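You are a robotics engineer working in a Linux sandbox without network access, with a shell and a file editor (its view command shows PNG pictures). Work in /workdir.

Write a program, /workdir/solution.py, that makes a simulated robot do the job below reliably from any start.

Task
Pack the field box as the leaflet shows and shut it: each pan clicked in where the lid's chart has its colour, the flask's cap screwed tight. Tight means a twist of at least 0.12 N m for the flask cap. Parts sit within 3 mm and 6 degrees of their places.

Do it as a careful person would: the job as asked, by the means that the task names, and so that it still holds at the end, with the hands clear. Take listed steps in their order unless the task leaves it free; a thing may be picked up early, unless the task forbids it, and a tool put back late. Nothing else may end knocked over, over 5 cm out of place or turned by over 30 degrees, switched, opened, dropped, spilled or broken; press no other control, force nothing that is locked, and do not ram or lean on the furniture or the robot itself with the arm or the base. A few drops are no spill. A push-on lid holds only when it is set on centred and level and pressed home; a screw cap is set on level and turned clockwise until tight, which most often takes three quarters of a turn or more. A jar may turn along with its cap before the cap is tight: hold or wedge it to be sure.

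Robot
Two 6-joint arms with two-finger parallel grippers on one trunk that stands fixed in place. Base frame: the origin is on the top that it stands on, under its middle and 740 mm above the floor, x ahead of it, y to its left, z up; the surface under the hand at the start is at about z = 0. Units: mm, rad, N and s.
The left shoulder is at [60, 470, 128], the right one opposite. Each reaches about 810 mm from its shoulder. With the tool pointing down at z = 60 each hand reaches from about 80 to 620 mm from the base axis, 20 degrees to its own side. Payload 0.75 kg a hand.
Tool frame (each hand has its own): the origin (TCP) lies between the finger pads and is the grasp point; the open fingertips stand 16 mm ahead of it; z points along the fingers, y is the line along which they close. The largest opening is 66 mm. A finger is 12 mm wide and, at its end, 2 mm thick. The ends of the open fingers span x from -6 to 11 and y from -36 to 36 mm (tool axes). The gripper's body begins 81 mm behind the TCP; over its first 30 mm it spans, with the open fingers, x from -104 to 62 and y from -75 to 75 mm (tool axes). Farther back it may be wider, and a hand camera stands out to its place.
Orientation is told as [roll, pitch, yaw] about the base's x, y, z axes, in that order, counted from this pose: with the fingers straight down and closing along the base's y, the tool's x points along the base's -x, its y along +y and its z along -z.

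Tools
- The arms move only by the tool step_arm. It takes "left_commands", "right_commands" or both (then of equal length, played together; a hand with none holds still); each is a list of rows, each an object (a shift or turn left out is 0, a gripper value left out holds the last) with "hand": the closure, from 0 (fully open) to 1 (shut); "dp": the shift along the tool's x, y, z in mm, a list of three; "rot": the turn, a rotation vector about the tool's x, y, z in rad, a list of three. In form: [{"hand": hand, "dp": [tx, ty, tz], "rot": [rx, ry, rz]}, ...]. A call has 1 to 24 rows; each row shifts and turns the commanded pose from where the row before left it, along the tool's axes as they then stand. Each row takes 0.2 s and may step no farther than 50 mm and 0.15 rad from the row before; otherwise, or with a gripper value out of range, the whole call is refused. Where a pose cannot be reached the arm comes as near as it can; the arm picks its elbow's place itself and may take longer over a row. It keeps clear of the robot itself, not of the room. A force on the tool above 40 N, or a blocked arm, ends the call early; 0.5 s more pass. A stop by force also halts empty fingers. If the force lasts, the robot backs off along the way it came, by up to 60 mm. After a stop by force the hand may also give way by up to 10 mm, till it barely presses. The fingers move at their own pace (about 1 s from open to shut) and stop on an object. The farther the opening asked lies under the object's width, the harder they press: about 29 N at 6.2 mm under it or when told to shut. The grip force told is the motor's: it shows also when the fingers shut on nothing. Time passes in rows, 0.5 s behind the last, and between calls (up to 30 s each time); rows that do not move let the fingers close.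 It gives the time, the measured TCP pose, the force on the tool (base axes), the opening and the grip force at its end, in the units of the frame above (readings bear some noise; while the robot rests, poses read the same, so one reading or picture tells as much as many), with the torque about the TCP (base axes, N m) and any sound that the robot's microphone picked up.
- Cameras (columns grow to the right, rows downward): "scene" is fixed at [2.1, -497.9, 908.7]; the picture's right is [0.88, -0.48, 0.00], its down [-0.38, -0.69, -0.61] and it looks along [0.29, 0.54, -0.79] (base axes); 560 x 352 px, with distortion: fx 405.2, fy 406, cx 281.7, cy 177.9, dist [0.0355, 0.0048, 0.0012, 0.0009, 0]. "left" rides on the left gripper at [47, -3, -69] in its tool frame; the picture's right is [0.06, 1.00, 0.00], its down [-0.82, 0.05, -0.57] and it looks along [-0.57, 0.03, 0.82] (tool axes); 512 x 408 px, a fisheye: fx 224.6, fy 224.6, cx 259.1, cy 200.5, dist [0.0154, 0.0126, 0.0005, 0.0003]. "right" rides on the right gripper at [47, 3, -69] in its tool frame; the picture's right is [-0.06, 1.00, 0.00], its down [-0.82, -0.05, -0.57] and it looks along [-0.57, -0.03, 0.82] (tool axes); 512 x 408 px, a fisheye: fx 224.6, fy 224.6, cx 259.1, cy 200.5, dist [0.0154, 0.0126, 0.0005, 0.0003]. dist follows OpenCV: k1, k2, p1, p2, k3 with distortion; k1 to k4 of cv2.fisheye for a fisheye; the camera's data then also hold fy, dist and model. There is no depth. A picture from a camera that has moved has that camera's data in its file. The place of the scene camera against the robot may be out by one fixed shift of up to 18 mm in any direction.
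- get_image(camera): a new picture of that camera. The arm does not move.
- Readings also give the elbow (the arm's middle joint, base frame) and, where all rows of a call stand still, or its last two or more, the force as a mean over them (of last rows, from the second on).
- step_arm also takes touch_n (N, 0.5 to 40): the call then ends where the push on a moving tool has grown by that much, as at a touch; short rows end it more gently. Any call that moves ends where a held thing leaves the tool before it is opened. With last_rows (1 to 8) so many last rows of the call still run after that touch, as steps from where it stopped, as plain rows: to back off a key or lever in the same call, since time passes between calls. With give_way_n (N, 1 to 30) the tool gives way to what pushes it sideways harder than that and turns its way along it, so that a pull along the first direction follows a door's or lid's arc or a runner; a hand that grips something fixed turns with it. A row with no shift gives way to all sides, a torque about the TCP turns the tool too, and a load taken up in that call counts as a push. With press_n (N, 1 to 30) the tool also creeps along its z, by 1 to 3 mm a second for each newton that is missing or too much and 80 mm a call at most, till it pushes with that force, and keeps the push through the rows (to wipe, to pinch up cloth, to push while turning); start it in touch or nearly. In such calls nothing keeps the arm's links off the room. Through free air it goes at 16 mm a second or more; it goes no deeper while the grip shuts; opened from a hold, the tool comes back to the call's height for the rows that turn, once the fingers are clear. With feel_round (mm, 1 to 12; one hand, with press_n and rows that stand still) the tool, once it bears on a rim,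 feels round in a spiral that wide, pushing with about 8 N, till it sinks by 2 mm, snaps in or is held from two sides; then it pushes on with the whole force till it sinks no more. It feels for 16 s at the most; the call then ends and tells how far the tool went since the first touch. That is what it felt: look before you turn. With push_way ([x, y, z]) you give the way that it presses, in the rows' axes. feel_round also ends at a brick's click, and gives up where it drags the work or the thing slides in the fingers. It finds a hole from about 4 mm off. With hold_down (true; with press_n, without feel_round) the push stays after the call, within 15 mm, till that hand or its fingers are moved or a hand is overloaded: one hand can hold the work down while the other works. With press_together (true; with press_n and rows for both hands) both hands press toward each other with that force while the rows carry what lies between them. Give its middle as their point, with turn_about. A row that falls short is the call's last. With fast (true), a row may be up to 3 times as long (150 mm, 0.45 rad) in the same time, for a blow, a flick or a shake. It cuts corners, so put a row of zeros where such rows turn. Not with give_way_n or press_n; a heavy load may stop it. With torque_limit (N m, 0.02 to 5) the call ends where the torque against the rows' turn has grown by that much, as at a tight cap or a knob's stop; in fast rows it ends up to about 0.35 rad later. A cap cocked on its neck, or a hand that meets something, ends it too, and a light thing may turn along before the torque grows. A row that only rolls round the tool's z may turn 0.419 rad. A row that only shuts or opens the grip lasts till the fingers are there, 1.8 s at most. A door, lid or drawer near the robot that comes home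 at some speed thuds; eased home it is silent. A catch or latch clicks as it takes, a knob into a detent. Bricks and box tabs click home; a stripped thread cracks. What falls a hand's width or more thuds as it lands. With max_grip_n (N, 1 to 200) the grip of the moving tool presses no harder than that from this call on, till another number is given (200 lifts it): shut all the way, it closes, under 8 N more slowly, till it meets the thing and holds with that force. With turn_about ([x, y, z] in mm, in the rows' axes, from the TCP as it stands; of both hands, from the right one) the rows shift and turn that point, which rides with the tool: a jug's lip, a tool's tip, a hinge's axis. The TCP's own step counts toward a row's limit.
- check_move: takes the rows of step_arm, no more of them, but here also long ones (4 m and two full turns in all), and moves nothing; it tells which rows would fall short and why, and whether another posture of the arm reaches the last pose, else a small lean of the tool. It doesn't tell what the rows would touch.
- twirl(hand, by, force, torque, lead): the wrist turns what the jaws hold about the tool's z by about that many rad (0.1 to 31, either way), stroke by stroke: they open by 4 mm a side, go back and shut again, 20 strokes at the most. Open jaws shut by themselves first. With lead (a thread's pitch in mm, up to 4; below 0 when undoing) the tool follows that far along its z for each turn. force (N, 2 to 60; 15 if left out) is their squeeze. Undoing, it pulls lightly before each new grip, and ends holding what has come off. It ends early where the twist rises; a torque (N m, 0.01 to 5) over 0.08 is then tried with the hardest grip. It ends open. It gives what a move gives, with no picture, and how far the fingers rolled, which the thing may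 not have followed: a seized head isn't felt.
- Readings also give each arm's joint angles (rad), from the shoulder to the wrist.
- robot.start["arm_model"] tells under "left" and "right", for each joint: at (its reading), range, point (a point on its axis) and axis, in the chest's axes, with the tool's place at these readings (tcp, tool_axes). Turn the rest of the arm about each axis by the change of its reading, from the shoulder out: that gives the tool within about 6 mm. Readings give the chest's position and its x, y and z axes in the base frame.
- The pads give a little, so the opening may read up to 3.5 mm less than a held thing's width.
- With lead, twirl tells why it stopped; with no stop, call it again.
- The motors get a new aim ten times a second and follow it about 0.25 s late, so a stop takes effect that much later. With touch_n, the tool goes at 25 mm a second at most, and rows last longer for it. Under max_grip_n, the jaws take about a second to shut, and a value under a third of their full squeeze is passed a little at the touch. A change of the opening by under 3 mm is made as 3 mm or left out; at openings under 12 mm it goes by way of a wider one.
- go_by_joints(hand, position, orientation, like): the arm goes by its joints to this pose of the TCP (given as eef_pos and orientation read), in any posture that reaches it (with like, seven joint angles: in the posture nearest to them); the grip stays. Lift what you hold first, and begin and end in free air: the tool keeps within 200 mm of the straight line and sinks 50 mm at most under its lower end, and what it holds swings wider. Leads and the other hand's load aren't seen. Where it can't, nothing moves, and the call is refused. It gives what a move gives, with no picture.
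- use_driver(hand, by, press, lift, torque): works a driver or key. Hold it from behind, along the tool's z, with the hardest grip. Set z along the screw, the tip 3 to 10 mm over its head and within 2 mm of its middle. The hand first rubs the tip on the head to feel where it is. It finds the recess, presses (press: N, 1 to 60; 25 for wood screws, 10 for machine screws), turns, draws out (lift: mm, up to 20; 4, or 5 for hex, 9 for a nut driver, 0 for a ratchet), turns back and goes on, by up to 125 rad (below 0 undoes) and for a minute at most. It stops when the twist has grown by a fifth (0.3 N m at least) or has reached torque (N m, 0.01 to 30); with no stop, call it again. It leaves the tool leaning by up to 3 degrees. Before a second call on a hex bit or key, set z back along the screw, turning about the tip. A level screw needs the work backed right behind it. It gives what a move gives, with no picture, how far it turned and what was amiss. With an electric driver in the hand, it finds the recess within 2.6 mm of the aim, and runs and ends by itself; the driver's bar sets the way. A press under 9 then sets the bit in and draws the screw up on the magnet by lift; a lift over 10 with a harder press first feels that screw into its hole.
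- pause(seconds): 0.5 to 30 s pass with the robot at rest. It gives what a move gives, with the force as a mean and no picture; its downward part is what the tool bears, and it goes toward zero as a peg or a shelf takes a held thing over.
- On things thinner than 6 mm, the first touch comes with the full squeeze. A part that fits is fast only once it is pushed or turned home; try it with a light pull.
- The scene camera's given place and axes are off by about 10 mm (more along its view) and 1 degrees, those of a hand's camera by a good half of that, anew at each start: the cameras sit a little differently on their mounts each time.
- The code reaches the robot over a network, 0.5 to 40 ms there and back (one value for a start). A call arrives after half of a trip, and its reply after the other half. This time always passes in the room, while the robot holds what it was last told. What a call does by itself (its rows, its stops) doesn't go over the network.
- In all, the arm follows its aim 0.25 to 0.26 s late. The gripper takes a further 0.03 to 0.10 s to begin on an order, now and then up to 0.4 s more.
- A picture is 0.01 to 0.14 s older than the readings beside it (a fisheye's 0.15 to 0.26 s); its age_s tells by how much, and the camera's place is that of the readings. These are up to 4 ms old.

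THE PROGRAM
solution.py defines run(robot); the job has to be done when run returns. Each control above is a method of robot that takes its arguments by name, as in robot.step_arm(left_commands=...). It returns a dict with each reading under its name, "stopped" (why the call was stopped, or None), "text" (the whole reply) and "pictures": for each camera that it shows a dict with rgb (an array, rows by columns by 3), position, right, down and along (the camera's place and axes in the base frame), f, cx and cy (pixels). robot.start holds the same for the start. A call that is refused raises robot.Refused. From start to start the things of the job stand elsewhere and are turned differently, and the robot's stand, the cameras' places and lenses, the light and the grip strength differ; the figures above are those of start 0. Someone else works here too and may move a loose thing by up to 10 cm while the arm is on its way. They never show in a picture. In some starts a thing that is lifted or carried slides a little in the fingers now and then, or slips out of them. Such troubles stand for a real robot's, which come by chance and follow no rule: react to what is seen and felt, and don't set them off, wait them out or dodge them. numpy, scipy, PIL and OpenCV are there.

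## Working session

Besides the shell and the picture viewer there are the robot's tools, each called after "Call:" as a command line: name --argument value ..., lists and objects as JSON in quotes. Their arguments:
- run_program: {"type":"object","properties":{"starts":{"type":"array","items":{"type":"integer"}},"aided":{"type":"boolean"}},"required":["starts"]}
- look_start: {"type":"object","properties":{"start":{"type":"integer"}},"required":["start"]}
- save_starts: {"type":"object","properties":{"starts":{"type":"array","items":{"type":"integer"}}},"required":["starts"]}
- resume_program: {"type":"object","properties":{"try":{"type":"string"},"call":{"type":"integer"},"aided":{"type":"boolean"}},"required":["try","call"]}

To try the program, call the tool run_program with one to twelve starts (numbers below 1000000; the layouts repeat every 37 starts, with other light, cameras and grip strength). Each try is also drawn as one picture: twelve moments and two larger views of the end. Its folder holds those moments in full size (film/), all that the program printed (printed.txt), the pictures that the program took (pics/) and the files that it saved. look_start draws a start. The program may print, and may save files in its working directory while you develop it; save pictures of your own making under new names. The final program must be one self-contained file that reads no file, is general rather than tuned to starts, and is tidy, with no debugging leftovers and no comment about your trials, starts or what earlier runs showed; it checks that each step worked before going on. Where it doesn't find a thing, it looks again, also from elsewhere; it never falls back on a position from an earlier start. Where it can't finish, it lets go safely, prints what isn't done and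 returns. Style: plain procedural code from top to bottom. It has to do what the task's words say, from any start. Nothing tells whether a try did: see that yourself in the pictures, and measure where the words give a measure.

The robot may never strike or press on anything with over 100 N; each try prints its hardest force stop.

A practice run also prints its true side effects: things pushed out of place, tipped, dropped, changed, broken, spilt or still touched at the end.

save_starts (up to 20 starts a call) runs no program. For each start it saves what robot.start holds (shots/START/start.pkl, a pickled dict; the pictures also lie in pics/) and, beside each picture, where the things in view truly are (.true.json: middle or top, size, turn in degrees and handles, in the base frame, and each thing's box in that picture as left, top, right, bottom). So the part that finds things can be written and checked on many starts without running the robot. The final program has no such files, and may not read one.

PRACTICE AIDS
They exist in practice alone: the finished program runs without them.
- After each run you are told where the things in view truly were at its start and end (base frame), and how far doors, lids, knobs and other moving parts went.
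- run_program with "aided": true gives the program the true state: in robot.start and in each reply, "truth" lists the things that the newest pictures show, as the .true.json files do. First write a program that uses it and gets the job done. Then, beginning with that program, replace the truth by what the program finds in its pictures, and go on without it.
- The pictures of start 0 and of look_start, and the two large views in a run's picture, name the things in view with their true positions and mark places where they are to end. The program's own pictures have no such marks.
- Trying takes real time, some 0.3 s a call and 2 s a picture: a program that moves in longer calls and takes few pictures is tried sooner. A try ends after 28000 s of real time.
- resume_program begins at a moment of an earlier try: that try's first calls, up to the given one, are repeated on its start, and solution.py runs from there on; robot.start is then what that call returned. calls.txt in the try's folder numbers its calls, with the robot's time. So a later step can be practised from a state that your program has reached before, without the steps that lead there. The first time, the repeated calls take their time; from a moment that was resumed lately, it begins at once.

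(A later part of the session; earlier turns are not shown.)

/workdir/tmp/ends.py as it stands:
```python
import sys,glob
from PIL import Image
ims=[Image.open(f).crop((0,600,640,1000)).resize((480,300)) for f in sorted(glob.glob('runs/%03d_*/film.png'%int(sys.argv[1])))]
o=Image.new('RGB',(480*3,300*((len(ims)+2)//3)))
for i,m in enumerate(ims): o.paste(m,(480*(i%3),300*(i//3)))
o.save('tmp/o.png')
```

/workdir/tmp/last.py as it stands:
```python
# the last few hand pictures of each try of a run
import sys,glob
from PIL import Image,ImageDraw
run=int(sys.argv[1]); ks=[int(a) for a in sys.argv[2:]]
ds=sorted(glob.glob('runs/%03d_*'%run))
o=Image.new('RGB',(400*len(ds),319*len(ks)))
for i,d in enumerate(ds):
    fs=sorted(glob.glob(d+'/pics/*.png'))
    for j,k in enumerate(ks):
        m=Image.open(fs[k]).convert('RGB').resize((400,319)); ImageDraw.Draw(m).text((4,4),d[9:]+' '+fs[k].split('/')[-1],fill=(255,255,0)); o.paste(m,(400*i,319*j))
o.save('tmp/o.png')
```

```bash
cd /workdir; cat > ends/058.txt <<'EOF'
115: field box middle [249.0, 42.0, 16.0], turned 19.0 degrees; white gouache tube middle [292.0, 86.0, 13.0], turned 19.0 degrees; water flask middle [333.0, 116.0, 19.0], turned -72.0 degrees; pocket sponge middle [351.0, 64.0, 16.0], turned 18.0 degrees; pink eraser middle [346.0, 19.0, 13.0], turned 19.0 degrees; pocket brush middle [224.0, -22.0, 15.0], turned 19.0 degrees; mixing insert middle [201.0, 41.0, 24.0], turned 19.0 degrees; lemon pan middle [141.0, 46.0, 12.0], turned -161.0 degrees; tangerine pan middle [167.0, 55.0, 12.0], turned -161.0 degrees; vermilion pan middle [192.0, 64.0, 12.0], turned -161.0 degrees; opera pan middle [218.0, 73.0, 12.0], turned -161.0 degrees; mauve pan middle [243.0, 82.0, 12.0], turned -161.0 degrees; azure pan middle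 [158.0, -1.0, 12.0], turned -162.0 degrees; lagoon pan middle [183.0, 8.0, 12.0], turned -161.0 degrees; leaf green pan middle [209.0, 17.0, 12.0], turned -161.0 degrees; earth brown pan middle [234.0, 26.0, 12.0], turned -160.0 degrees
116: field box middle [232.0, 38.0, 16.0], turned -11.0 degrees; white gouache tube middle [292.0, 54.0, 13.0], turned -12.0 degrees; water flask middle [342.0, 59.0, 19.0], turned -102.0 degrees; pocket sponge middle [331.0, 5.0, 16.0], turned 168.0 degrees; pink eraser middle [305.0, -32.0, 13.0], turned -11.0 degrees; pocket brush middle [178.0, -4.0, 16.0], turned -11.0 degrees; mixing insert middle [189.0, 62.0, 24.0], turned -12.0 degrees; lemon pan middle [141.0, 97.0, 12.0], turned -11.0 degrees; tangerine pan middle [168.0, 92.0, 12.0], turned 169.0 degrees; vermilion pan middle [194.0, 86.0, 12.0], turned -12.0 degrees; opera pan middle [221.0, 81.0, 12.0], turned 169.0 degrees; mauve pan middle [247.0, 76.0, 12.0], turned 169.0 degrees; azure pan middle [132.0, 48.0, 12.0], turned 169.0 degrees; lagoon pan middle [158.0, 43.0, 12.0], turned 169.0 degrees; leaf green pan middle [185.0, 37.0, 12.0], turned 169.0 degrees; earth brown pan middle [211.0, 32.0, 12.0], turned 168.0 degrees
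117: field box middle [238.0, 16.0, 16.0], turned -92.0 degrees; white gouache tube middle [264.0, -40.0, 13.0], turned -93.0 degrees; water flask middle [277.0, -90.0, 19.0], turned 176.0 degrees; pocket sponge middle [222.0, -87.0, 16.0], turned -92.0 degrees; pink eraser middle [182.0, -68.0, 13.0], turned -92.0 degrees; pocket brush middle [188.0, 63.0, 15.0], turned -92.0 degrees; mixing insert middle [255.0, 61.0, 24.0], turned -92.0 degrees; lemon pan middle [282.0, 114.0, 12.0], turned -91.0 degrees; tangerine pan middle [281.0, 87.0, 12.0], turned -92.0 degrees; vermilion pan middle [280.0, 60.0, 12.0], turned 88.0 degrees; opera pan middle [279.0, 33.0, 12.0], turned -92.0 degrees; mauve pan middle [278.0, 6.0, 12.0], turned -92.0 degrees; azure pan middle [232.0, 116.0, 12.0], turned -92.0 degrees; lagoon pan middle [231.0, 89.0, 12.0], turned -92.0 degrees; leaf green pan middle [230.0, 62.0, 12.0], turned -92.0 degrees; earth brown pan middle [229.0, 35.0, 12.0], turned -92.0 degrees
118: field box middle [226.0, 55.0, 16.0], turned 169.0 degrees; white gouache tube middle [167.0, 38.0, 13.0], turned 169.0 degrees; water flask middle [116.0, 33.0, 19.0], turned -12.0 degrees; pocket sponge middle [125.0, 85.0, 16.0], turned -11.0 degrees; pink eraser middle [153.0, 124.0, 13.0], turned -11.0 degrees; pocket brush middle [279.0, 98.0, 15.0], turned 169.0 degrees; mixing insert middle [269.0, 32.0, 24.0], turned -11.0 degrees; lemon pan middle [317.0, -3.0, 12.0], turned -11.0 degrees; tangerine pan middle [290.0, 2.0, 12.0], turned 169.0 degrees; vermilion pan middle [264.0, 7.0, 12.0], turned 169.0 degrees; opera pan middle [237.0, 12.0, 12.0], turned 170.0 degrees; mauve pan middle [211.0, 17.0, 12.0], turned 170.0 degrees; azure pan middle [326.0, 47.0, 12.0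], turned -12.0 degrees; lagoon pan middle [300.0, 52.0, 12.0], turned 170.0 degrees; leaf green pan middle [273.0, 57.0, 12.0], turned 169.0 degrees; earth brown pan middle [247.0, 61.0, 12.0], turned 169.0 degrees
119: field box middle [307.0, 69.0, 16.0], turned -84.0 degrees; white gouache tube middle [339.0, 15.0, 13.0], turned -85.0 degrees; water flask middle [359.0, -30.0, 19.0], turned -175.0 degrees; pocket sponge middle [306.0, -35.0, 16.0], turned -84.0 degrees; pink eraser middle [261.0, -22.0, 13.0], turned -84.0 degrees; pocket brush middle [250.0, 107.0, 15.0], turned -84.0 degrees; mixing insert middle [318.0, 117.0, 24.0], turned -84.0 degrees; lemon pan middle [337.0, 172.0, 12.0], turned 96.0 degrees; tangerine pan middle [339.0, 145.0, 12.0], turned -84.0 degrees; vermilion pan middle [342.0, 118.0, 12.0], turned 95.0 degrees; opera pan middle [345.0, 91.0, 12.0], turned -84.0 degrees; mauve pan middle [347.0, 65.0, 12.0], turned -84.0 degrees; azure pan middle [287.0, 167.0, 12.0], turned -84.0 degrees; lagoon pan middle [289.0, 140.0, 12.0], turned -84.0 degrees; leaf green pan middle [292.0, 113.0, 12.0], turned -84.0 degrees; earth brown pan middle [295.0, 87.0, 12.0], turned -84.0 degrees
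EOF
python3 tmp/chk.py ends/058.txt; python3 tmp/ends.py 58; cp tmp/o.png tmp/ends58.png; python3 tmp/last.py 58 -13 -2 -1; cp tmp/o.png tmp/last58.png; head -20 runs/058_start115/calls.txt; for d in runs/058_*; do echo $d $(grep -c snap $d/calls.txt) $(grep -c click $d/calls.txt) $(grep -c thud $d/calls.txt); done
```

```text
115 15 worst shift 1.3 (pink eraser), worst turn -1.5 (water flask) z [13, 19, 16, 13, 15, 24, 12, 12, 12, 12, 12, 12, 12, 12, 12]
116 15 worst shift 1.0 (pocket sponge), worst turn -0.7 (water flask) z [13, 19, 16, 13, 16, 24, 12, 12, 12, 12, 12, 12, 12, 12, 12]
117 15 worst shift 2.4 (pink eraser), worst turn -1.5 (water flask) z [13, 19, 16, 13, 15, 24, 12, 12, 12, 12, 12, 12, 12, 12, 12]
118 15 worst shift 1.5 (white gouache tube), worst turn -1.4 (water flask) z [13, 19, 16, 13, 15, 24, 12, 12, 12, 12, 12, 12, 12, 12, 12]
119 15 worst shift 2.0 (pocket brush), worst turn -0.7 (white gouache tube) z [13, 19, 16, 13, 15, 24, 12, 12, 12, 12, 12, 12, 12, 12, 12]
1 2.6 s step_arm
2 2.6 s get_image
3 4.4 s step_arm
4 4.4 s get_image
5 7.4 s step_arm
6 9.9 s step_arm
7 9.9 s get_image
8 11.7 s step_arm
9 11.7 s get_image
10 14.7 s step_arm
11 18.4 s step_arm
12 18.4 s get_image
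13 24.1 s step_arm
14 24.1 s get_image
15 28.3 s step_arm
16 28.3 s get_image
17 31.1 s step_arm
18 31.1 s get_image
19 34.7 s step_arm
20 34.7 s get_image
runs/058_start115 0 0 0
runs/058_start116 0 0 0
runs/058_start117 0 0 0
runs/058_start118 0 0 0
runs/058_start119 0 0 0
```

View /workdir/tmp/ends58.png

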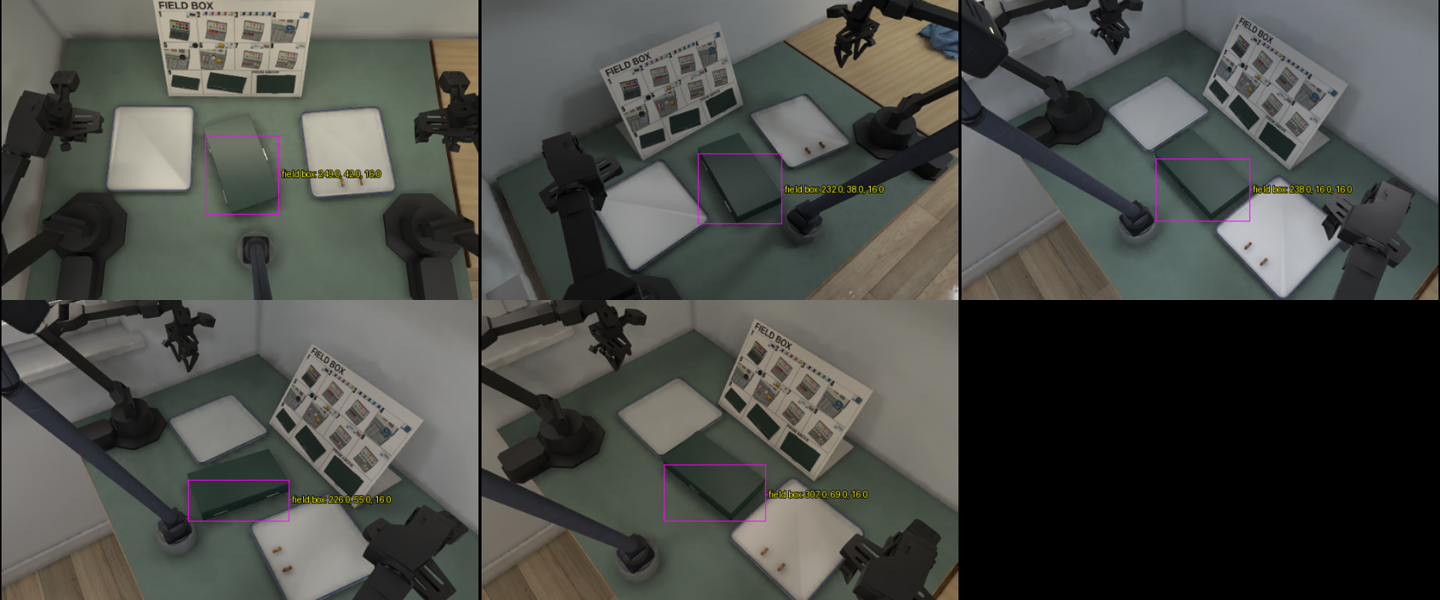

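View /workdir/tmp/last58.png

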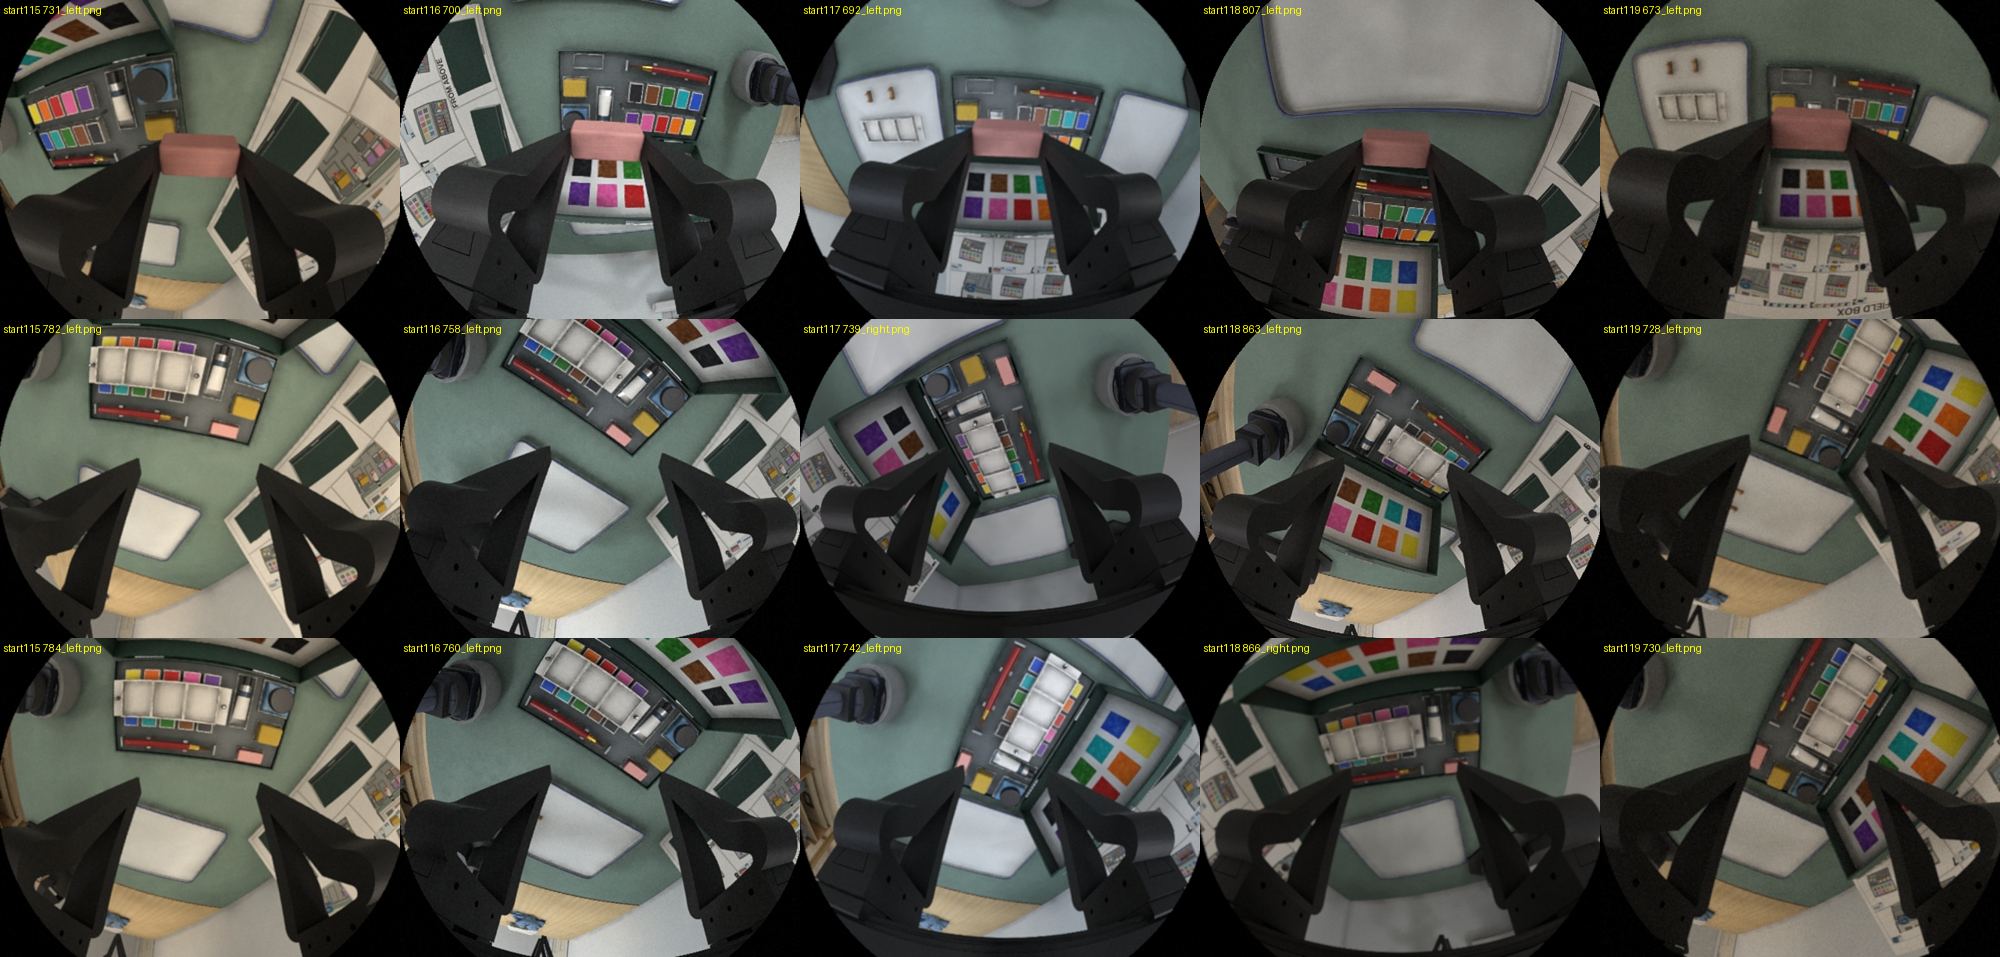

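```bash
cd /workdir; md5sum solution.py final_058.py
```

```text
b777ee6fc4e824bad151a1bb2322382c  solution.py
b777ee6fc4e824bad151a1bb2322382c  final_058.py
```

Call:
run_program --starts '[120,121,122,123,124]' --aided false

```text
start 120: the program ran to its end; ended at 1042 s after 750 calls; force stops 0; side effects: none; picture: runs/059_start120/film.png
truly, at the start (base frame, mm): field box middle [221.0, 11.0, 16.0], turned 170.0 degrees; white gouache tube middle [391.0, 229.0, 12.0], turned -86.0 degrees; water flask middle [349.0, -195.0, 18.0], turned -95.0 degrees; pocket sponge middle [337.0, -345.0, 15.0], turned -90.0 degrees; pink eraser middle [390.0, 285.0, 12.0], turned 1.0 degrees; pocket brush middle [173.0, -256.0, 18.0], turned -95.0 degrees; mixing insert middle [249.0, -262.0, 10.0], turned -95.0 degrees; lemon pan middle [223.0, 227.0, 11.0], turned -97.0 degrees; tangerine pan middle [306.0, 284.0, 11.0], turned -85.0 degrees; vermilion pan middle [123.0, 254.0, 7.0], turned 165.0 degrees; opera pan middle [390.0, 341.0, 11.0], turned -95.0 degrees; mauve pan middle [305.0, 396.0, 11.0], turned -83.0 degrees; azure pan middle [307.0, 228.0, 11.0], turned -88.0 degrees; lagoon pan middle [221.0, 395.0, 11.0], turned -93.0 degrees; leaf green pan middle [306.0, 340.0, 11.0], turned -81.0 degrees; earth brown pan middle [389.0, 397.0, 11.0], turned -86.0 degrees
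truly, at the end (base frame, mm): field box middle [221.0, 11.0, 16.0], turned 171.0 degrees; white gouache tube middle [162.0, -7.0, 13.0], turned 171.0 degrees; water flask middle [112.0, -13.0, 19.0], turned -11.0 degrees; pocket sponge middle [121.0, 39.0, 16.0], turned -10.0 degrees; pink eraser middle [146.0, 78.0, 13.0], turned -9.0 degrees; pocket brush middle [274.0, 56.0, 15.0], turned 171.0 degrees; mixing insert middle [265.0, -10.0, 24.0], turned -9.0 degrees; lemon pan middle [313.0, -44.0, 12.0], turned 171.0 degrees; tangerine pan middle [287.0, -40.0, 12.0], turned 171.0 degrees; vermilion pan middle [260.0, -36.0, 12.0], turned 171.0 degrees; opera pan middle [233.0, -31.0, 12.0], turned 170.0 degrees; mauve pan middle [207.0, -27.0, 12.0], turned 170.0 degrees; azure pan middle [321.0, 5.0, 12.0], turned 171.0 degrees; lagoon pan middle [295.0, 9.0, 12.0], turned 170.0 degrees; leaf green pan middle [268.0, 14.0, 12.0], turned 171.0 degrees; earth brown pan middle [242.0, 18.0, 12.0], turned 171.0 degrees
insert: the insert slipped out of the fingers
The box is packed and shut.

start 121: the program ran to its end; ended at 1059 s after 762 calls; force stops 0; side effects: none; picture: runs/059_start121/film.png
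truly, at the start (base frame, mm): field box middle [254.0, 53.0, 16.0], turned -173.0 degrees; white gouache tube middle [424.0, 220.0, 12.0], turned -84.0 degrees; water flask middle [417.0, -156.0, 18.0], turned -100.0 degrees; pocket sponge middle [391.0, -303.0, 15.0], turned -95.0 degrees; pink eraser middle [422.0, 275.0, 12.0], turned 3.0 degrees; pocket brush middle [236.0, -199.0, 18.0], turned -100.0 degrees; mixing insert middle [311.0, -213.0, 10.0], turned -100.0 degrees; lemon pan middle [276.0, 232.0, 11.0], turned 71.0 degrees; tangerine pan middle [338.0, 271.0, 11.0], turned -83.0 degrees; vermilion pan middle [239.0, 271.0, 11.0], turned -83.0 degrees; opera pan middle [419.0, 331.0, 11.0], turned -93.0 degrees; mauve pan middle [333.0, 383.0, 11.0], turned -81.0 degrees; azure pan middle [340.0, 215.0, 11.0], turned -86.0 degrees; lagoon pan middle [249.0, 379.0, 11.0], turned -91.0 degrees; leaf green pan middle [335.0, 327.0, 11.0], turned -79.0 degrees; earth brown pan middle [416.0, 387.0, 11.0], turned -84.0 degrees
truly, at the end (base frame, mm): field box middle [255.0, 53.0, 16.0], turned -174.0 degrees; white gouache tube middle [202.0, 21.0, 13.0], turned -174.0 degrees; water flask middle [156.0, 0.0, 19.0], turned 5.0 degrees; pocket sponge middle [150.0, 54.0, 16.0], turned 6.0 degrees; pink eraser middle [164.0, 98.0, 13.0], turned 6.0 degrees; pocket brush middle [294.0, 110.0, 15.0], turned -174.0 degrees; mixing insert middle [303.0, 43.0, 24.0], turned 6.0 degrees; tangerine pan middle [332.0, 21.0, 12.0], turned -174.0 degrees; vermilion pan middle [305.0, 18.0, 12.0], turned -174.0 degrees; opera pan middle [278.0, 15.0, 12.0], turned -174.0 degrees; mauve pan middle [251.0, 12.0, 12.0], turned -174.0 degrees; azure pan middle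 [354.0, 74.0, 12.0], turned -174.0 degrees; lagoon pan middle [327.0, 71.0, 12.0], turned -175.0 degrees; leaf green pan middle [300.0, 68.0, 12.0], turned -173.0 degrees; earth brown pan middle [273.0, 65.0, 12.0], turned -174.0 degrees; lamp black pan middle [246.0, 62.0, 12.0], turned -173.0 degrees
The box is packed and shut.

start 122: the program ran to its end; ended at 1023 s after 691 calls; force stops 0; side effects: none; picture: runs/059_start122/film.png
truly, at the start (base frame, mm): field box middle [253.0, 40.0, 16.0], turned 2.0 degrees; white gouache tube middle [366.0, 205.0, 12.0], turned -91.0 degrees; water flask middle [362.0, -197.0, 18.0], turned -92.0 degrees; pocket sponge middle [357.0, -347.0, 15.0], turned -87.0 degrees; pink eraser middle [370.0, 260.0, 12.0], turned -4.0 degrees; pocket brush middle [189.0, -267.0, 18.0], turned -92.0 degrees; mixing insert middle [264.0, -269.0, 10.0], turned -92.0 degrees; lemon pan middle [186.0, 255.0, 11.0], turned 91.0 degrees; tangerine pan middle [286.0, 265.0, 11.0], turned -90.0 degrees; vermilion pan middle [101.0, 260.0, 7.0], turned -148.0 degrees; opera pan middle [373.0, 316.0, 11.0], turned -100.0 degrees; mauve pan middle [293.0, 377.0, 11.0], turned -88.0 degrees; azure pan middle [283.0, 209.0, 11.0], turned -93.0 degrees; lagoon pan middle [209.0, 382.0, 11.0], turned -98.0 degrees; leaf green pan middle [289.0, 321.0, 11.0], turned -86.0 degrees; earth brown pan middle [377.0, 372.0, 11.0], turned -91.0 degrees
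truly, at the end (base frame, mm): field box middle [255.0, 42.0, 16.0], turned 1.0 degrees; white gouache tube middle [309.0, 70.0, 13.0], turned 3.0 degrees; water flask middle [358.0, 86.0, 19.0], turned -90.0 degrees; pocket sponge middle [359.0, 31.0, 16.0], turned -179.0 degrees; pink eraser middle [341.0, -10.0, 13.0], turned 2.0 degrees; pocket brush middle [210.0, -12.0, 16.0], turned 1.0 degrees; mixing insert middle [209.0, 56.0, 24.0], turned 2.0 degrees; lemon pan middle [154.0, 79.0, 12.0], turned 1.0 degrees; tangerine pan middle [181.0, 80.0, 12.0], turned -178.0 degrees; vermilion pan middle [208.0, 80.0, 12.0], turned -179.0 degrees; opera pan middle [235.0, 81.0, 12.0], turned -179.0 degrees; mauve pan middle [262.0, 82.0, 12.0], turned -178.0 degrees; azure pan middle [155.0, 29.0, 12.0], turned -179.0 degrees; lagoon pan middle [182.0, 30.0, 12.0], turned -179.0 degrees; leaf green pan middle [209.0, 30.0, 12.0], turned -179.0 degrees; earth brown pan middle [236.0, 31.0, 12.0], turned -179.0 degrees
The box is packed and shut.

start 123: the program ran to its end; ended at 945 s after 683 calls; force stops 0; side effects: none; picture: runs/059_start123/film.png
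truly, at the start (base frame, mm): field box middle [253.0, 28.0, 16.0], turned -94.0 degrees; white gouache tube middle [384.0, 227.0, 12.0], turned -87.0 degrees; water flask middle [341.0, -189.0, 18.0], turned -93.0 degrees; pocket sponge middle [333.0, -338.0, 15.0], turned -88.0 degrees; pink eraser middle [384.0, 282.0, 12.0], turned 0.0 degrees; mixing insert middle [242.0, -259.0, 10.0], turned -93.0 degrees; lemon pan middle [193.0, 234.0, 11.0], turned 39.0 degrees; tangerine pan middle [300.0, 282.0, 11.0], turned -86.0 degrees; vermilion pan middle [225.0, 335.0, 11.0], turned -55.0 degrees; opera pan middle [384.0, 338.0, 11.0], turned -96.0 degrees; mauve pan middle [300.0, 394.0, 11.0], turned -84.0 degrees; azure pan middle [300.0, 226.0, 11.0], turned -89.0 degrees; lagoon pan middle [216.0, 394.0, 11.0], turned -94.0 degrees; leaf green pan middle [300.0, 338.0, 11.0], turned -82.0 degrees; earth brown pan middle [384.0, 394.0, 11.0], turned -87.0 degrees; lamp black pan middle [124.0, 236.0, 7.0], turned 114.0 degrees
truly, at the end (base frame, mm): field box middle [257.0, 23.0, 16.0], turned -94.0 degrees; white gouache tube middle [279.0, -34.0, 13.0], turned -96.0 degrees; water flask middle [292.0, -83.0, 19.0], turned -95.0 degrees; pocket sponge middle [238.0, -80.0, 16.0], turned -93.0 degrees; pink eraser middle [197.0, -57.0, 13.0], turned -94.0 degrees; pocket brush middle [208.0, 73.0, 15.0], turned -94.0 degrees; mixing insert middle [275.0, 68.0, 24.0], turned -94.0 degrees; lemon pan middle [304.0, 120.0, 12.0], turned -94.0 degrees; tangerine pan middle [302.0, 93.0, 12.0], turned -94.0 degrees; vermilion pan middle [300.0, 67.0, 12.0], turned -94.0 degrees; opera pan middle [298.0, 40.0, 12.0], turned -94.0 degrees; mauve pan middle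 [296.0, 13.0, 12.0], turned -94.0 degrees; azure pan middle [254.0, 124.0, 12.0], turned -94.0 degrees; lagoon pan middle [252.0, 97.0, 12.0], turned -94.0 degrees; leaf green pan middle [250.0, 70.0, 12.0], turned -94.0 degrees; earth brown pan middle [248.0, 43.0, 12.0], turned -94.0 degrees
brush: the brush cannot be put in as it is held
insert: the fingers did not close on the insert as they should
The box is packed and shut.

start 124: the program ran to its end; ended at 1121 s after 783 calls; force stops 0; side effects: none; picture: runs/059_start124/film.png
truly, at the start (base frame, mm): field box middle [291.0, 44.0, 16.0], turned 162.0 degrees; white gouache tube middle [384.0, 227.0, 12.0], turned -87.0 degrees; water flask middle [344.0, -185.0, 18.0], turned -95.0 degrees; pocket sponge middle [330.0, -335.0, 15.0], turned -90.0 degrees; pink eraser middle [384.0, 282.0, 12.0], turned 0.0 degrees; pocket brush middle [167.0, -245.0, 18.0], turned -95.0 degrees; mixing insert middle [242.0, -252.0, 10.0], turned -95.0 degrees; lemon pan middle [113.0, 295.0, 7.0], turned 137.0 degrees; tangerine pan middle [300.0, 282.0, 11.0], turned -86.0 degrees; vermilion pan middle [210.0, 232.0, 11.0], turned 179.0 degrees; opera pan middle [384.0, 338.0, 11.0], turned -96.0 degrees; mauve pan middle [300.0, 394.0, 11.0], turned -84.0 degrees; azure pan middle [300.0, 226.0, 11.0], turned -89.0 degrees; lagoon pan middle [216.0, 394.0, 11.0], turned -94.0 degrees; leaf green pan middle [300.0, 338.0, 11.0], turned -82.0 degrees; earth brown pan middle [384.0, 394.0, 11.0], turned -87.0 degrees
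truly, at the end (base frame, mm): field box middle [293.0, 45.0, 16.0], turned 162.0 degrees; white gouache tube middle [232.0, 36.0, 13.0], turned 161.0 degrees; water flask middle [181.0, 37.0, 19.0], turned 70.0 degrees; pocket sponge middle [199.0, 88.0, 16.0], turned -18.0 degrees; pink eraser middle [230.0, 123.0, 13.0], turned -18.0 degrees; pocket brush middle [352.0, 80.0, 15.0], turned 162.0 degrees; mixing insert middle [332.0, 17.0, 24.0], turned -18.0 degrees; lemon pan middle [376.0, -24.0, 12.0], turned -18.0 degrees; tangerine pan middle [350.0, -16.0, 12.0], turned 161.0 degrees; vermilion pan middle [325.0, -8.0, 12.0], turned 161.0 degrees; opera pan middle [299.0, 1.0, 12.0], turned 162.0 degrees; mauve pan middle [273.0, 9.0, 12.0], turned 162.0 degrees; azure pan middle [391.0, 23.0, 12.0], turned -18.0 degrees; lagoon pan middle [366.0, 32.0, 12.0], turned 162.0 degrees; leaf green pan middle [340.0, 40.0, 12.0], turned 162.0 degrees; earth brown pan middle [315.0, 48.0, 12.0], turned 162.0 degrees
opera pan: the fingers did not shut over the opera pan
The box is packed and shut.
```

```bash
cd /workdir; cat > ends/059.txt <<'EOF'
120: field box middle [221.0, 11.0, 16.0], turned 171.0 degrees; white gouache tube middle [162.0, -7.0, 13.0], turned 171.0 degrees; water flask middle [112.0, -13.0, 19.0], turned -11.0 degrees; pocket sponge middle [121.0, 39.0, 16.0], turned -10.0 degrees; pink eraser middle [146.0, 78.0, 13.0], turned -9.0 degrees; pocket brush middle [274.0, 56.0, 15.0], turned 171.0 degrees; mixing insert middle [265.0, -10.0, 24.0], turned -9.0 degrees; lemon pan middle [313.0, -44.0, 12.0], turned 171.0 degrees; tangerine pan middle [287.0, -40.0, 12.0], turned 171.0 degrees; vermilion pan middle [260.0, -36.0, 12.0], turned 171.0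 degrees; opera pan middle [233.0, -31.0, 12.0], turned 170.0 degrees; mauve pan middle [207.0, -27.0, 12.0], turned 170.0 degrees; azure pan middle [321.0, 5.0, 12.0], turned 171.0 degrees; lagoon pan middle [295.0, 9.0, 12.0], turned 170.0 degrees; leaf green pan middle [268.0, 14.0, 12.0], turned 171.0 degrees; earth brown pan middle [242.0, 18.0, 12.0], turned 171.0 degrees
121: field box middle [255.0, 53.0, 16.0], turned -174.0 degrees; white gouache tube middle [202.0, 21.0, 13.0], turned -174.0 degrees; water flask middle [156.0, 0.0, 19.0], turned 5.0 degrees; pocket sponge middle [150.0, 54.0, 16.0], turned 6.0 degrees; pink eraser middle [164.0, 98.0, 13.0], turned 6.0 degrees; pocket brush middle [294.0, 110.0, 15.0], turned -174.0 degrees; mixing insert middle [303.0, 43.0, 24.0], turned 6.0 degrees; tangerine pan middle [332.0, 21.0, 12.0], turned -174.0 degrees; vermilion pan middle [305.0, 18.0, 12.0], turned -174.0 degrees; opera pan middle [278.0, 15.0, 12.0], turned -174.0 degrees; mauve pan middle [251.0, 12.0, 12.0], turned -174.0 degrees; azure pan middle [354.0, 74.0, 12.0], turned -174.0 degrees; lagoon pan middle [327.0, 71.0, 12.0], turned -175.0 degrees; leaf green pan middle [300.0, 68.0, 12.0], turned -173.0 degrees; earth brown pan middle [273.0, 65.0, 12.0], turned -174.0 degrees; black pan middle [246.0, 62.0, 12.0], turned -173.0 degrees
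122: field box middle [255.0, 42.0, 16.0], turned 1.0 degrees; white gouache tube middle [309.0, 70.0, 13.0], turned 3.0 degrees; water flask middle [358.0, 86.0, 19.0], turned -90.0 degrees; pocket sponge middle [359.0, 31.0, 16.0], turned -179.0 degrees; pink eraser middle [341.0, -10.0, 13.0], turned 2.0 degrees; pocket brush middle [210.0, -12.0, 16.0], turned 1.0 degrees; mixing insert middle [209.0, 56.0, 24.0], turned 2.0 degrees; lemon pan middle [154.0, 79.0, 12.0], turned 1.0 degrees; tangerine pan middle [181.0, 80.0, 12.0], turned -178.0 degrees; vermilion pan middle [208.0, 80.0, 12.0], turned -179.0 degrees; opera pan middle [235.0, 81.0, 12.0], turned -179.0 degrees; mauve pan middle [262.0, 82.0, 12.0], turned -178.0 degrees; azure pan middle [155.0, 29.0, 12.0], turned -179.0 degrees; lagoon pan middle [182.0, 30.0, 12.0], turned -179.0 degrees; leaf green pan middle [209.0, 30.0, 12.0], turned -179.0 degrees; earth brown pan middle [236.0, 31.0, 12.0], turned -179.0 degrees
123: field box middle [257.0, 23.0, 16.0], turned -94.0 degrees; white gouache tube middle [279.0, -34.0, 13.0], turned -96.0 degrees; water flask middle [292.0, -83.0, 19.0], turned -95.0 degrees; pocket sponge middle [238.0, -80.0, 16.0], turned -93.0 degrees; pink eraser middle [197.0, -57.0, 13.0], turned -94.0 degrees; pocket brush middle [208.0, 73.0, 15.0], turned -94.0 degrees; mixing insert middle [275.0, 68.0, 24.0], turned -94.0 degrees; lemon pan middle [304.0, 120.0, 12.0], turned -94.0 degrees; tangerine pan middle [302.0, 93.0, 12.0], turned -94.0 degrees; vermilion pan middle [300.0, 67.0, 12.0], turned -94.0 degrees; opera pan middle [298.0, 40.0, 12.0], turned -94.0 degrees; mauve pan middle [296.0, 13.0, 12.0], turned -94.0 degrees; azure pan middle [254.0, 124.0,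 12.0], turned -94.0 degrees; lagoon pan middle [252.0, 97.0, 12.0], turned -94.0 degrees; leaf green pan middle [250.0, 70.0, 12.0], turned -94.0 degrees; earth brown pan middle [248.0, 43.0, 12.0], turned -94.0 degrees
124: field box middle [293.0, 45.0, 16.0], turned 162.0 degrees; white gouache tube middle [232.0, 36.0, 13.0], turned 161.0 degrees; water flask middle [181.0, 37.0, 19.0], turned 70.0 degrees; pocket sponge middle [199.0, 88.0, 16.0], turned -18.0 degrees; pink eraser middle [230.0, 123.0, 13.0], turned -18.0 degrees; pocket brush middle [352.0, 80.0, 15.0], turned 162.0 degrees; mixing insert middle [332.0, 17.0, 24.0], turned -18.0 degrees; lemon pan middle [376.0, -24.0, 12.0], turned -18.0 degrees; tangerine pan middle [350.0, -16.0, 12.0], turned 161.0 degrees; vermilion pan middle [325.0, -8.0, 12.0], turned 161.0 degrees; opera pan middle [299.0, 1.0, 12.0], turned 162.0 degrees; mauve pan middle [273.0, 9.0, 12.0], turned 162.0 degrees; azure pan middle [391.0, 23.0, 12.0], turned -18.0 degrees; lagoon pan middle [366.0, 32.0, 12.0], turned 162.0 degrees; leaf green pan middle [340.0, 40.0, 12.0], turned 162.0 degrees; earth brown pan middle [315.0, 48.0, 12.0], turned 162.0 degrees
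EOF
python3 tmp/chk.py ends/059.txt; python3 tmp/ends.py 59; cp tmp/o.png tmp/ends59.png; python3 tmp/last.py 59 -13 -2 -1; cp tmp/o.png tmp/last59.png; cat src/g_close.py | grep -v '#dev$'
```

```text
120 15 worst shift 1.4 (water flask), worst turn -1.8 (water flask) z [13, 19, 16, 13, 15, 24, 12, 12, 12, 12, 12, 12, 12, 12, 12]
121 15 worst shift 0.7 (pink eraser), worst turn -1.1 (water flask) z [13, 19, 16, 13, 15, 24, 12, 12, 12, 12, 12, 12, 12, 12, 12]
122 15 worst shift 1.5 (pocket sponge), worst turn 1.5 (white gouache tube) z [13, 19, 16, 13, 16, 24, 12, 12, 12, 12, 12, 12, 12, 12, 12]
123 15 worst shift 1.2 (pocket brush), worst turn -2.1 (white gouache tube) z [13, 19, 16, 13, 15, 24, 12, 12, 12, 12, 12, 12, 12, 12, 12]
124 15 worst shift 1.7 (pocket sponge), worst turn -1.9 (water flask) z [13, 19, 16, 13, 15, 24, 12, 12, 12, 12, 12, 12, 12, 12, 12]


# ---------------------------------------------------- the cap and the lid

TWIST, TURN_STEP, ROUND_CAP = 0.18, np.radians(10), 53


def cap_grip(yaw, lean):
    """The pose of the fingertips in the cap's frame."""
    height = PARTS["cap"]["hold"] + 4 * abs(np.sin(lean))
    return pose(rot_z(yaw) @ DOWN @ rot_y(lean), (0, 0, height)) @ pose(t=(-PAD_MIDDLE, 0, 0))


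def plan_strokes():
    """The hand, its lean and its yaws for the longest clockwise stroke on the cap that is clear of the lid."""
    def free(yaw):
        P = cap @ cap_grip(yaw, lean)
        return (within_reach(hand, raised(P, 15))
                and clearances(hand, [joints_for(hand, P)], hand_points(ROUND_CAP), solids)[0] > 2)

    cap, solids, best = place_of("cap"), round_part("cap"), (np.inf,)
    for lean, hand in itertools.product(np.radians([0, 10, -10, 20, -20, 30, -30]), HANDS):
        for is_free, yaws in itertools.groupby(np.arange(3 * PI, 0, -TURN_STEP), free):
            yaws = list(yaws)
            yaws = yaws[max(0, len(yaws) - 16) // 2:][:16]
            cost = 60 / len(yaws) + (lean / 0.25) ** 2
            if is_free and len(yaws) > 3 and cost < best[0]:
                cost += np.mean([way_in(hand, "cap", cap, cap_grip(yaw, lean), ROUND_CAP, solids)[0]
                                 for yaw in (yaws[0], yaws[len(yaws) // 2])])
                best = min(best, (cost, hand, lean, yaws), key=first)
    if best[0] == np.inf:
        raise Trouble("no arm can turn the cap")
    return best[1:]


def see_cap(hand):
    """The cap's pose on the flask as this arm sees it, turned as it is noted."""
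    view, before = look(hand), W["state"][18:]
    box = find_box(view)
    if box is None or box_shift(before) > 15:
        raise Trouble("the box was lost from sight")
    cap = box @ W["boxed"]["cap"]
    T, share = fit_part(view, "cap", cap, [1.5, 1.5, 0.7, 0.01, 0.01, 0.001], (3, 2, 1))
    if share < 0.4:
        raise Trouble("the cap cannot be made out on the flask")
    W["boxed"]["cap"] = shifted(W["boxed"]["cap"], (inv(box) @ T - W["boxed"]["cap"])[:3, 3] * [1, 1, 0])
    return box @ W["boxed"]["cap"]


def turn_cap(hand, lean, yaws, twists):
    """One clockwise stroke with a light push. Notes the twists felt, and returns whether the cap is tight."""
    grip = cap_grip(yaws[0], lean)
    cap, yaw = tips(hand) @ inv(grip), yaws[0]
    cap = flat(*cap[:2, 3], yaw_of(cap), cap[2, 3])
    while yaw > yaws[-1] + 0.01:
        idle = np.clip(np.median(twists[:12]), 0, 0.15) if len(twists) > 5 else 0.05
        turn = TURN_STEP if not twists or twists[-1] < idle + 0.07 else TURN_STEP / 2
        yaw -= turn
        sunk = PITCH * (yaws[0] - yaw) / (2 * PI)
        goal = raised(cap, -0.6 - sunk) @ cap_grip(yaw, lean)
        above = miss_of(tips(hand), goal, (4, 0, 0))[2] > 1.5 and force_on(hand)[2] < 5
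        if move_to(hand, goal, learn=(0.4 * above, 0), rest=2):
            raise Trouble("the hand was stopped while it turned the cap")
        twists.append(W["reply"][hand + "_torque"][2])
        W["boxed"]["cap"][2, 3] = max(FLOOR + CAP_DOWN, W["boxed"]["cap"][2, 3] - PITCH * turn / (2 * PI))
        if len(twists) > 1 and twists[-1] > idle + TWIST and twists[-2] > idle + TWIST / 3:
            return True
    return False


def screw_cap():
    """Screws the cap down, stroke by stroke, until the twist shows that it is tight."""
    hand, lean, yaws = plan_strokes()
    grip, twists = cap_grip(yaws[0], lean), []
    call_on(hand)
    set_fingers(hand, ROUND_CAP, max_grip_n=200)
    gate = way_in(hand, "cap", place_of("cap"), grip, ROUND_CAP, round_part("cap"))[1]
    travel(hand, gate)
    settle(hand, raised(see_cap(hand) @ grip, rise_of("cap")), 1.5)
    while len(twists) < 130:
        cap = see_cap(hand)
        settle(hand, cap @ grip, 1.0, inv(grip)[:3, 3], 3, 0)
        set_fingers(hand, 0)
        if abs(opening_of(hand) - 35) > 3:
            raise Trouble("the fingers did not close on the cap as they should")
        tight = turn_cap(hand, lean, yaws, twists)
        relax(hand)
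        set_fingers(hand, ROUND_CAP)
        if tight:
            W["boxed"]["cap"][2, 3], W["tight"] = FLOOR + CAP_DOWN, True
            back_off(hand, rise_of("cap"), round_part("cap"))
            return True
        back = np.linspace(yaws[-1], yaws[0], len(yaws) * (3 if lean else 1))[1:]
        move_through(hand, [joints_for(hand, cap @ cap_grip(yaw, lean)) for yaw in back])
    raise Trouble("the cap does not get tight")


def on_lid(angle, u, yaw, lean, gap=2.0):
    """The pose of the shut fingertips on the outside of the lid, near its front edge."""
    point = apply(lid_pose(angle), [u, -130, LID_DEPTH + gap])
    return pose(rot_z(W["state"][20] + yaw) @ DOWN @ rot_y(lean), point) @ pose(t=(-4, 0, 0))


def plan_push():
    """The hand and its place and turn on the lid with which it can follow the lid all the way round."""
    solids, best = obstacles(["lid", "table"]), (np.inf,)
    angles = np.radians([128, 108, 85, 60, 30, 0])
    for lean, u, hand, yaw in itertools.product(np.radians([0, 15, -15, 30, -30]), (0, 35, -35, 70, -70, 105, -105),
                                                HANDS, np.arange(8) * PI / 4):
        cost = (u / 50) ** 2 + (lean / 0.3) ** 2 + abs(np.sin(yaw))
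        if cost < best[0]:
            poses = [on_lid(angle, u, yaw, lean) for angle in angles]
            if all(within_reach(hand, P) for P in poses + [raised(poses[0], 50)]):
                path = [joints_for(hand, P) for P in poses]
                room = min(*clearances(hand, path, hand_points(0), solids),
                           *clearances(hand, path[:1], hand_points(0), lid_solids()) + 8)
                cost += max(0, 25 - room) ** 2 / 60 + (max(0, stretch(hand, poses[0]) - 560) / 22) ** 2
                if room > 5 and abs(np.diff(path, axis=0)).max() < 1:
                    best = min(best, (cost, hand, (u, yaw, lean)), key=first)
    if best[0] == np.inf:
        raise Trouble("no arm can get behind the lid")
    return best[1:]


def push_lid():
    """Pushes the lid over from behind and follows it down. Returns the hand and its pose on the shut lid."""
    view_box(plan_push()[0], 0, -20)
    hand, touch = plan_push()
    call_on(hand)
    set_fingers(hand, 0, max_grip_n=200)
    travel(hand, raised(on_lid(np.radians(128), *touch), 50))
    move_to(hand, on_lid(np.radians(128), *touch))
    move_through(hand, [joints_for(hand, on_lid(angle, *touch)) for angle in np.radians(np.arange(124, 7, -4))])
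    return hand, on_lid(0, *touch, gap=0)


def shut_lid():
    """Shuts the lid and presses it home. Its height and its catch's click tell that it is shut."""
    since = len(W["sounds"])
    hand, top = push_lid()
    lower(hand, raised(top, -6), (4, 0, 0))
    if abs(miss_of(tips(hand), top, (4, 0, 0))[2]) < 5:
        press_home(hand, (4, 0, 0), 12 if snapped(since) else 38)
    height = miss_of(tips(hand), top, (4, 0, 0))[2]
    move_to(hand, raised(tips(hand), 50), learn=0)
    if height < -5 and not snapped(since):
        raise Trouble("the lid was missed")
    W["lid"] = 0.0 if snapped(since) else np.radians(3)
    return True
```

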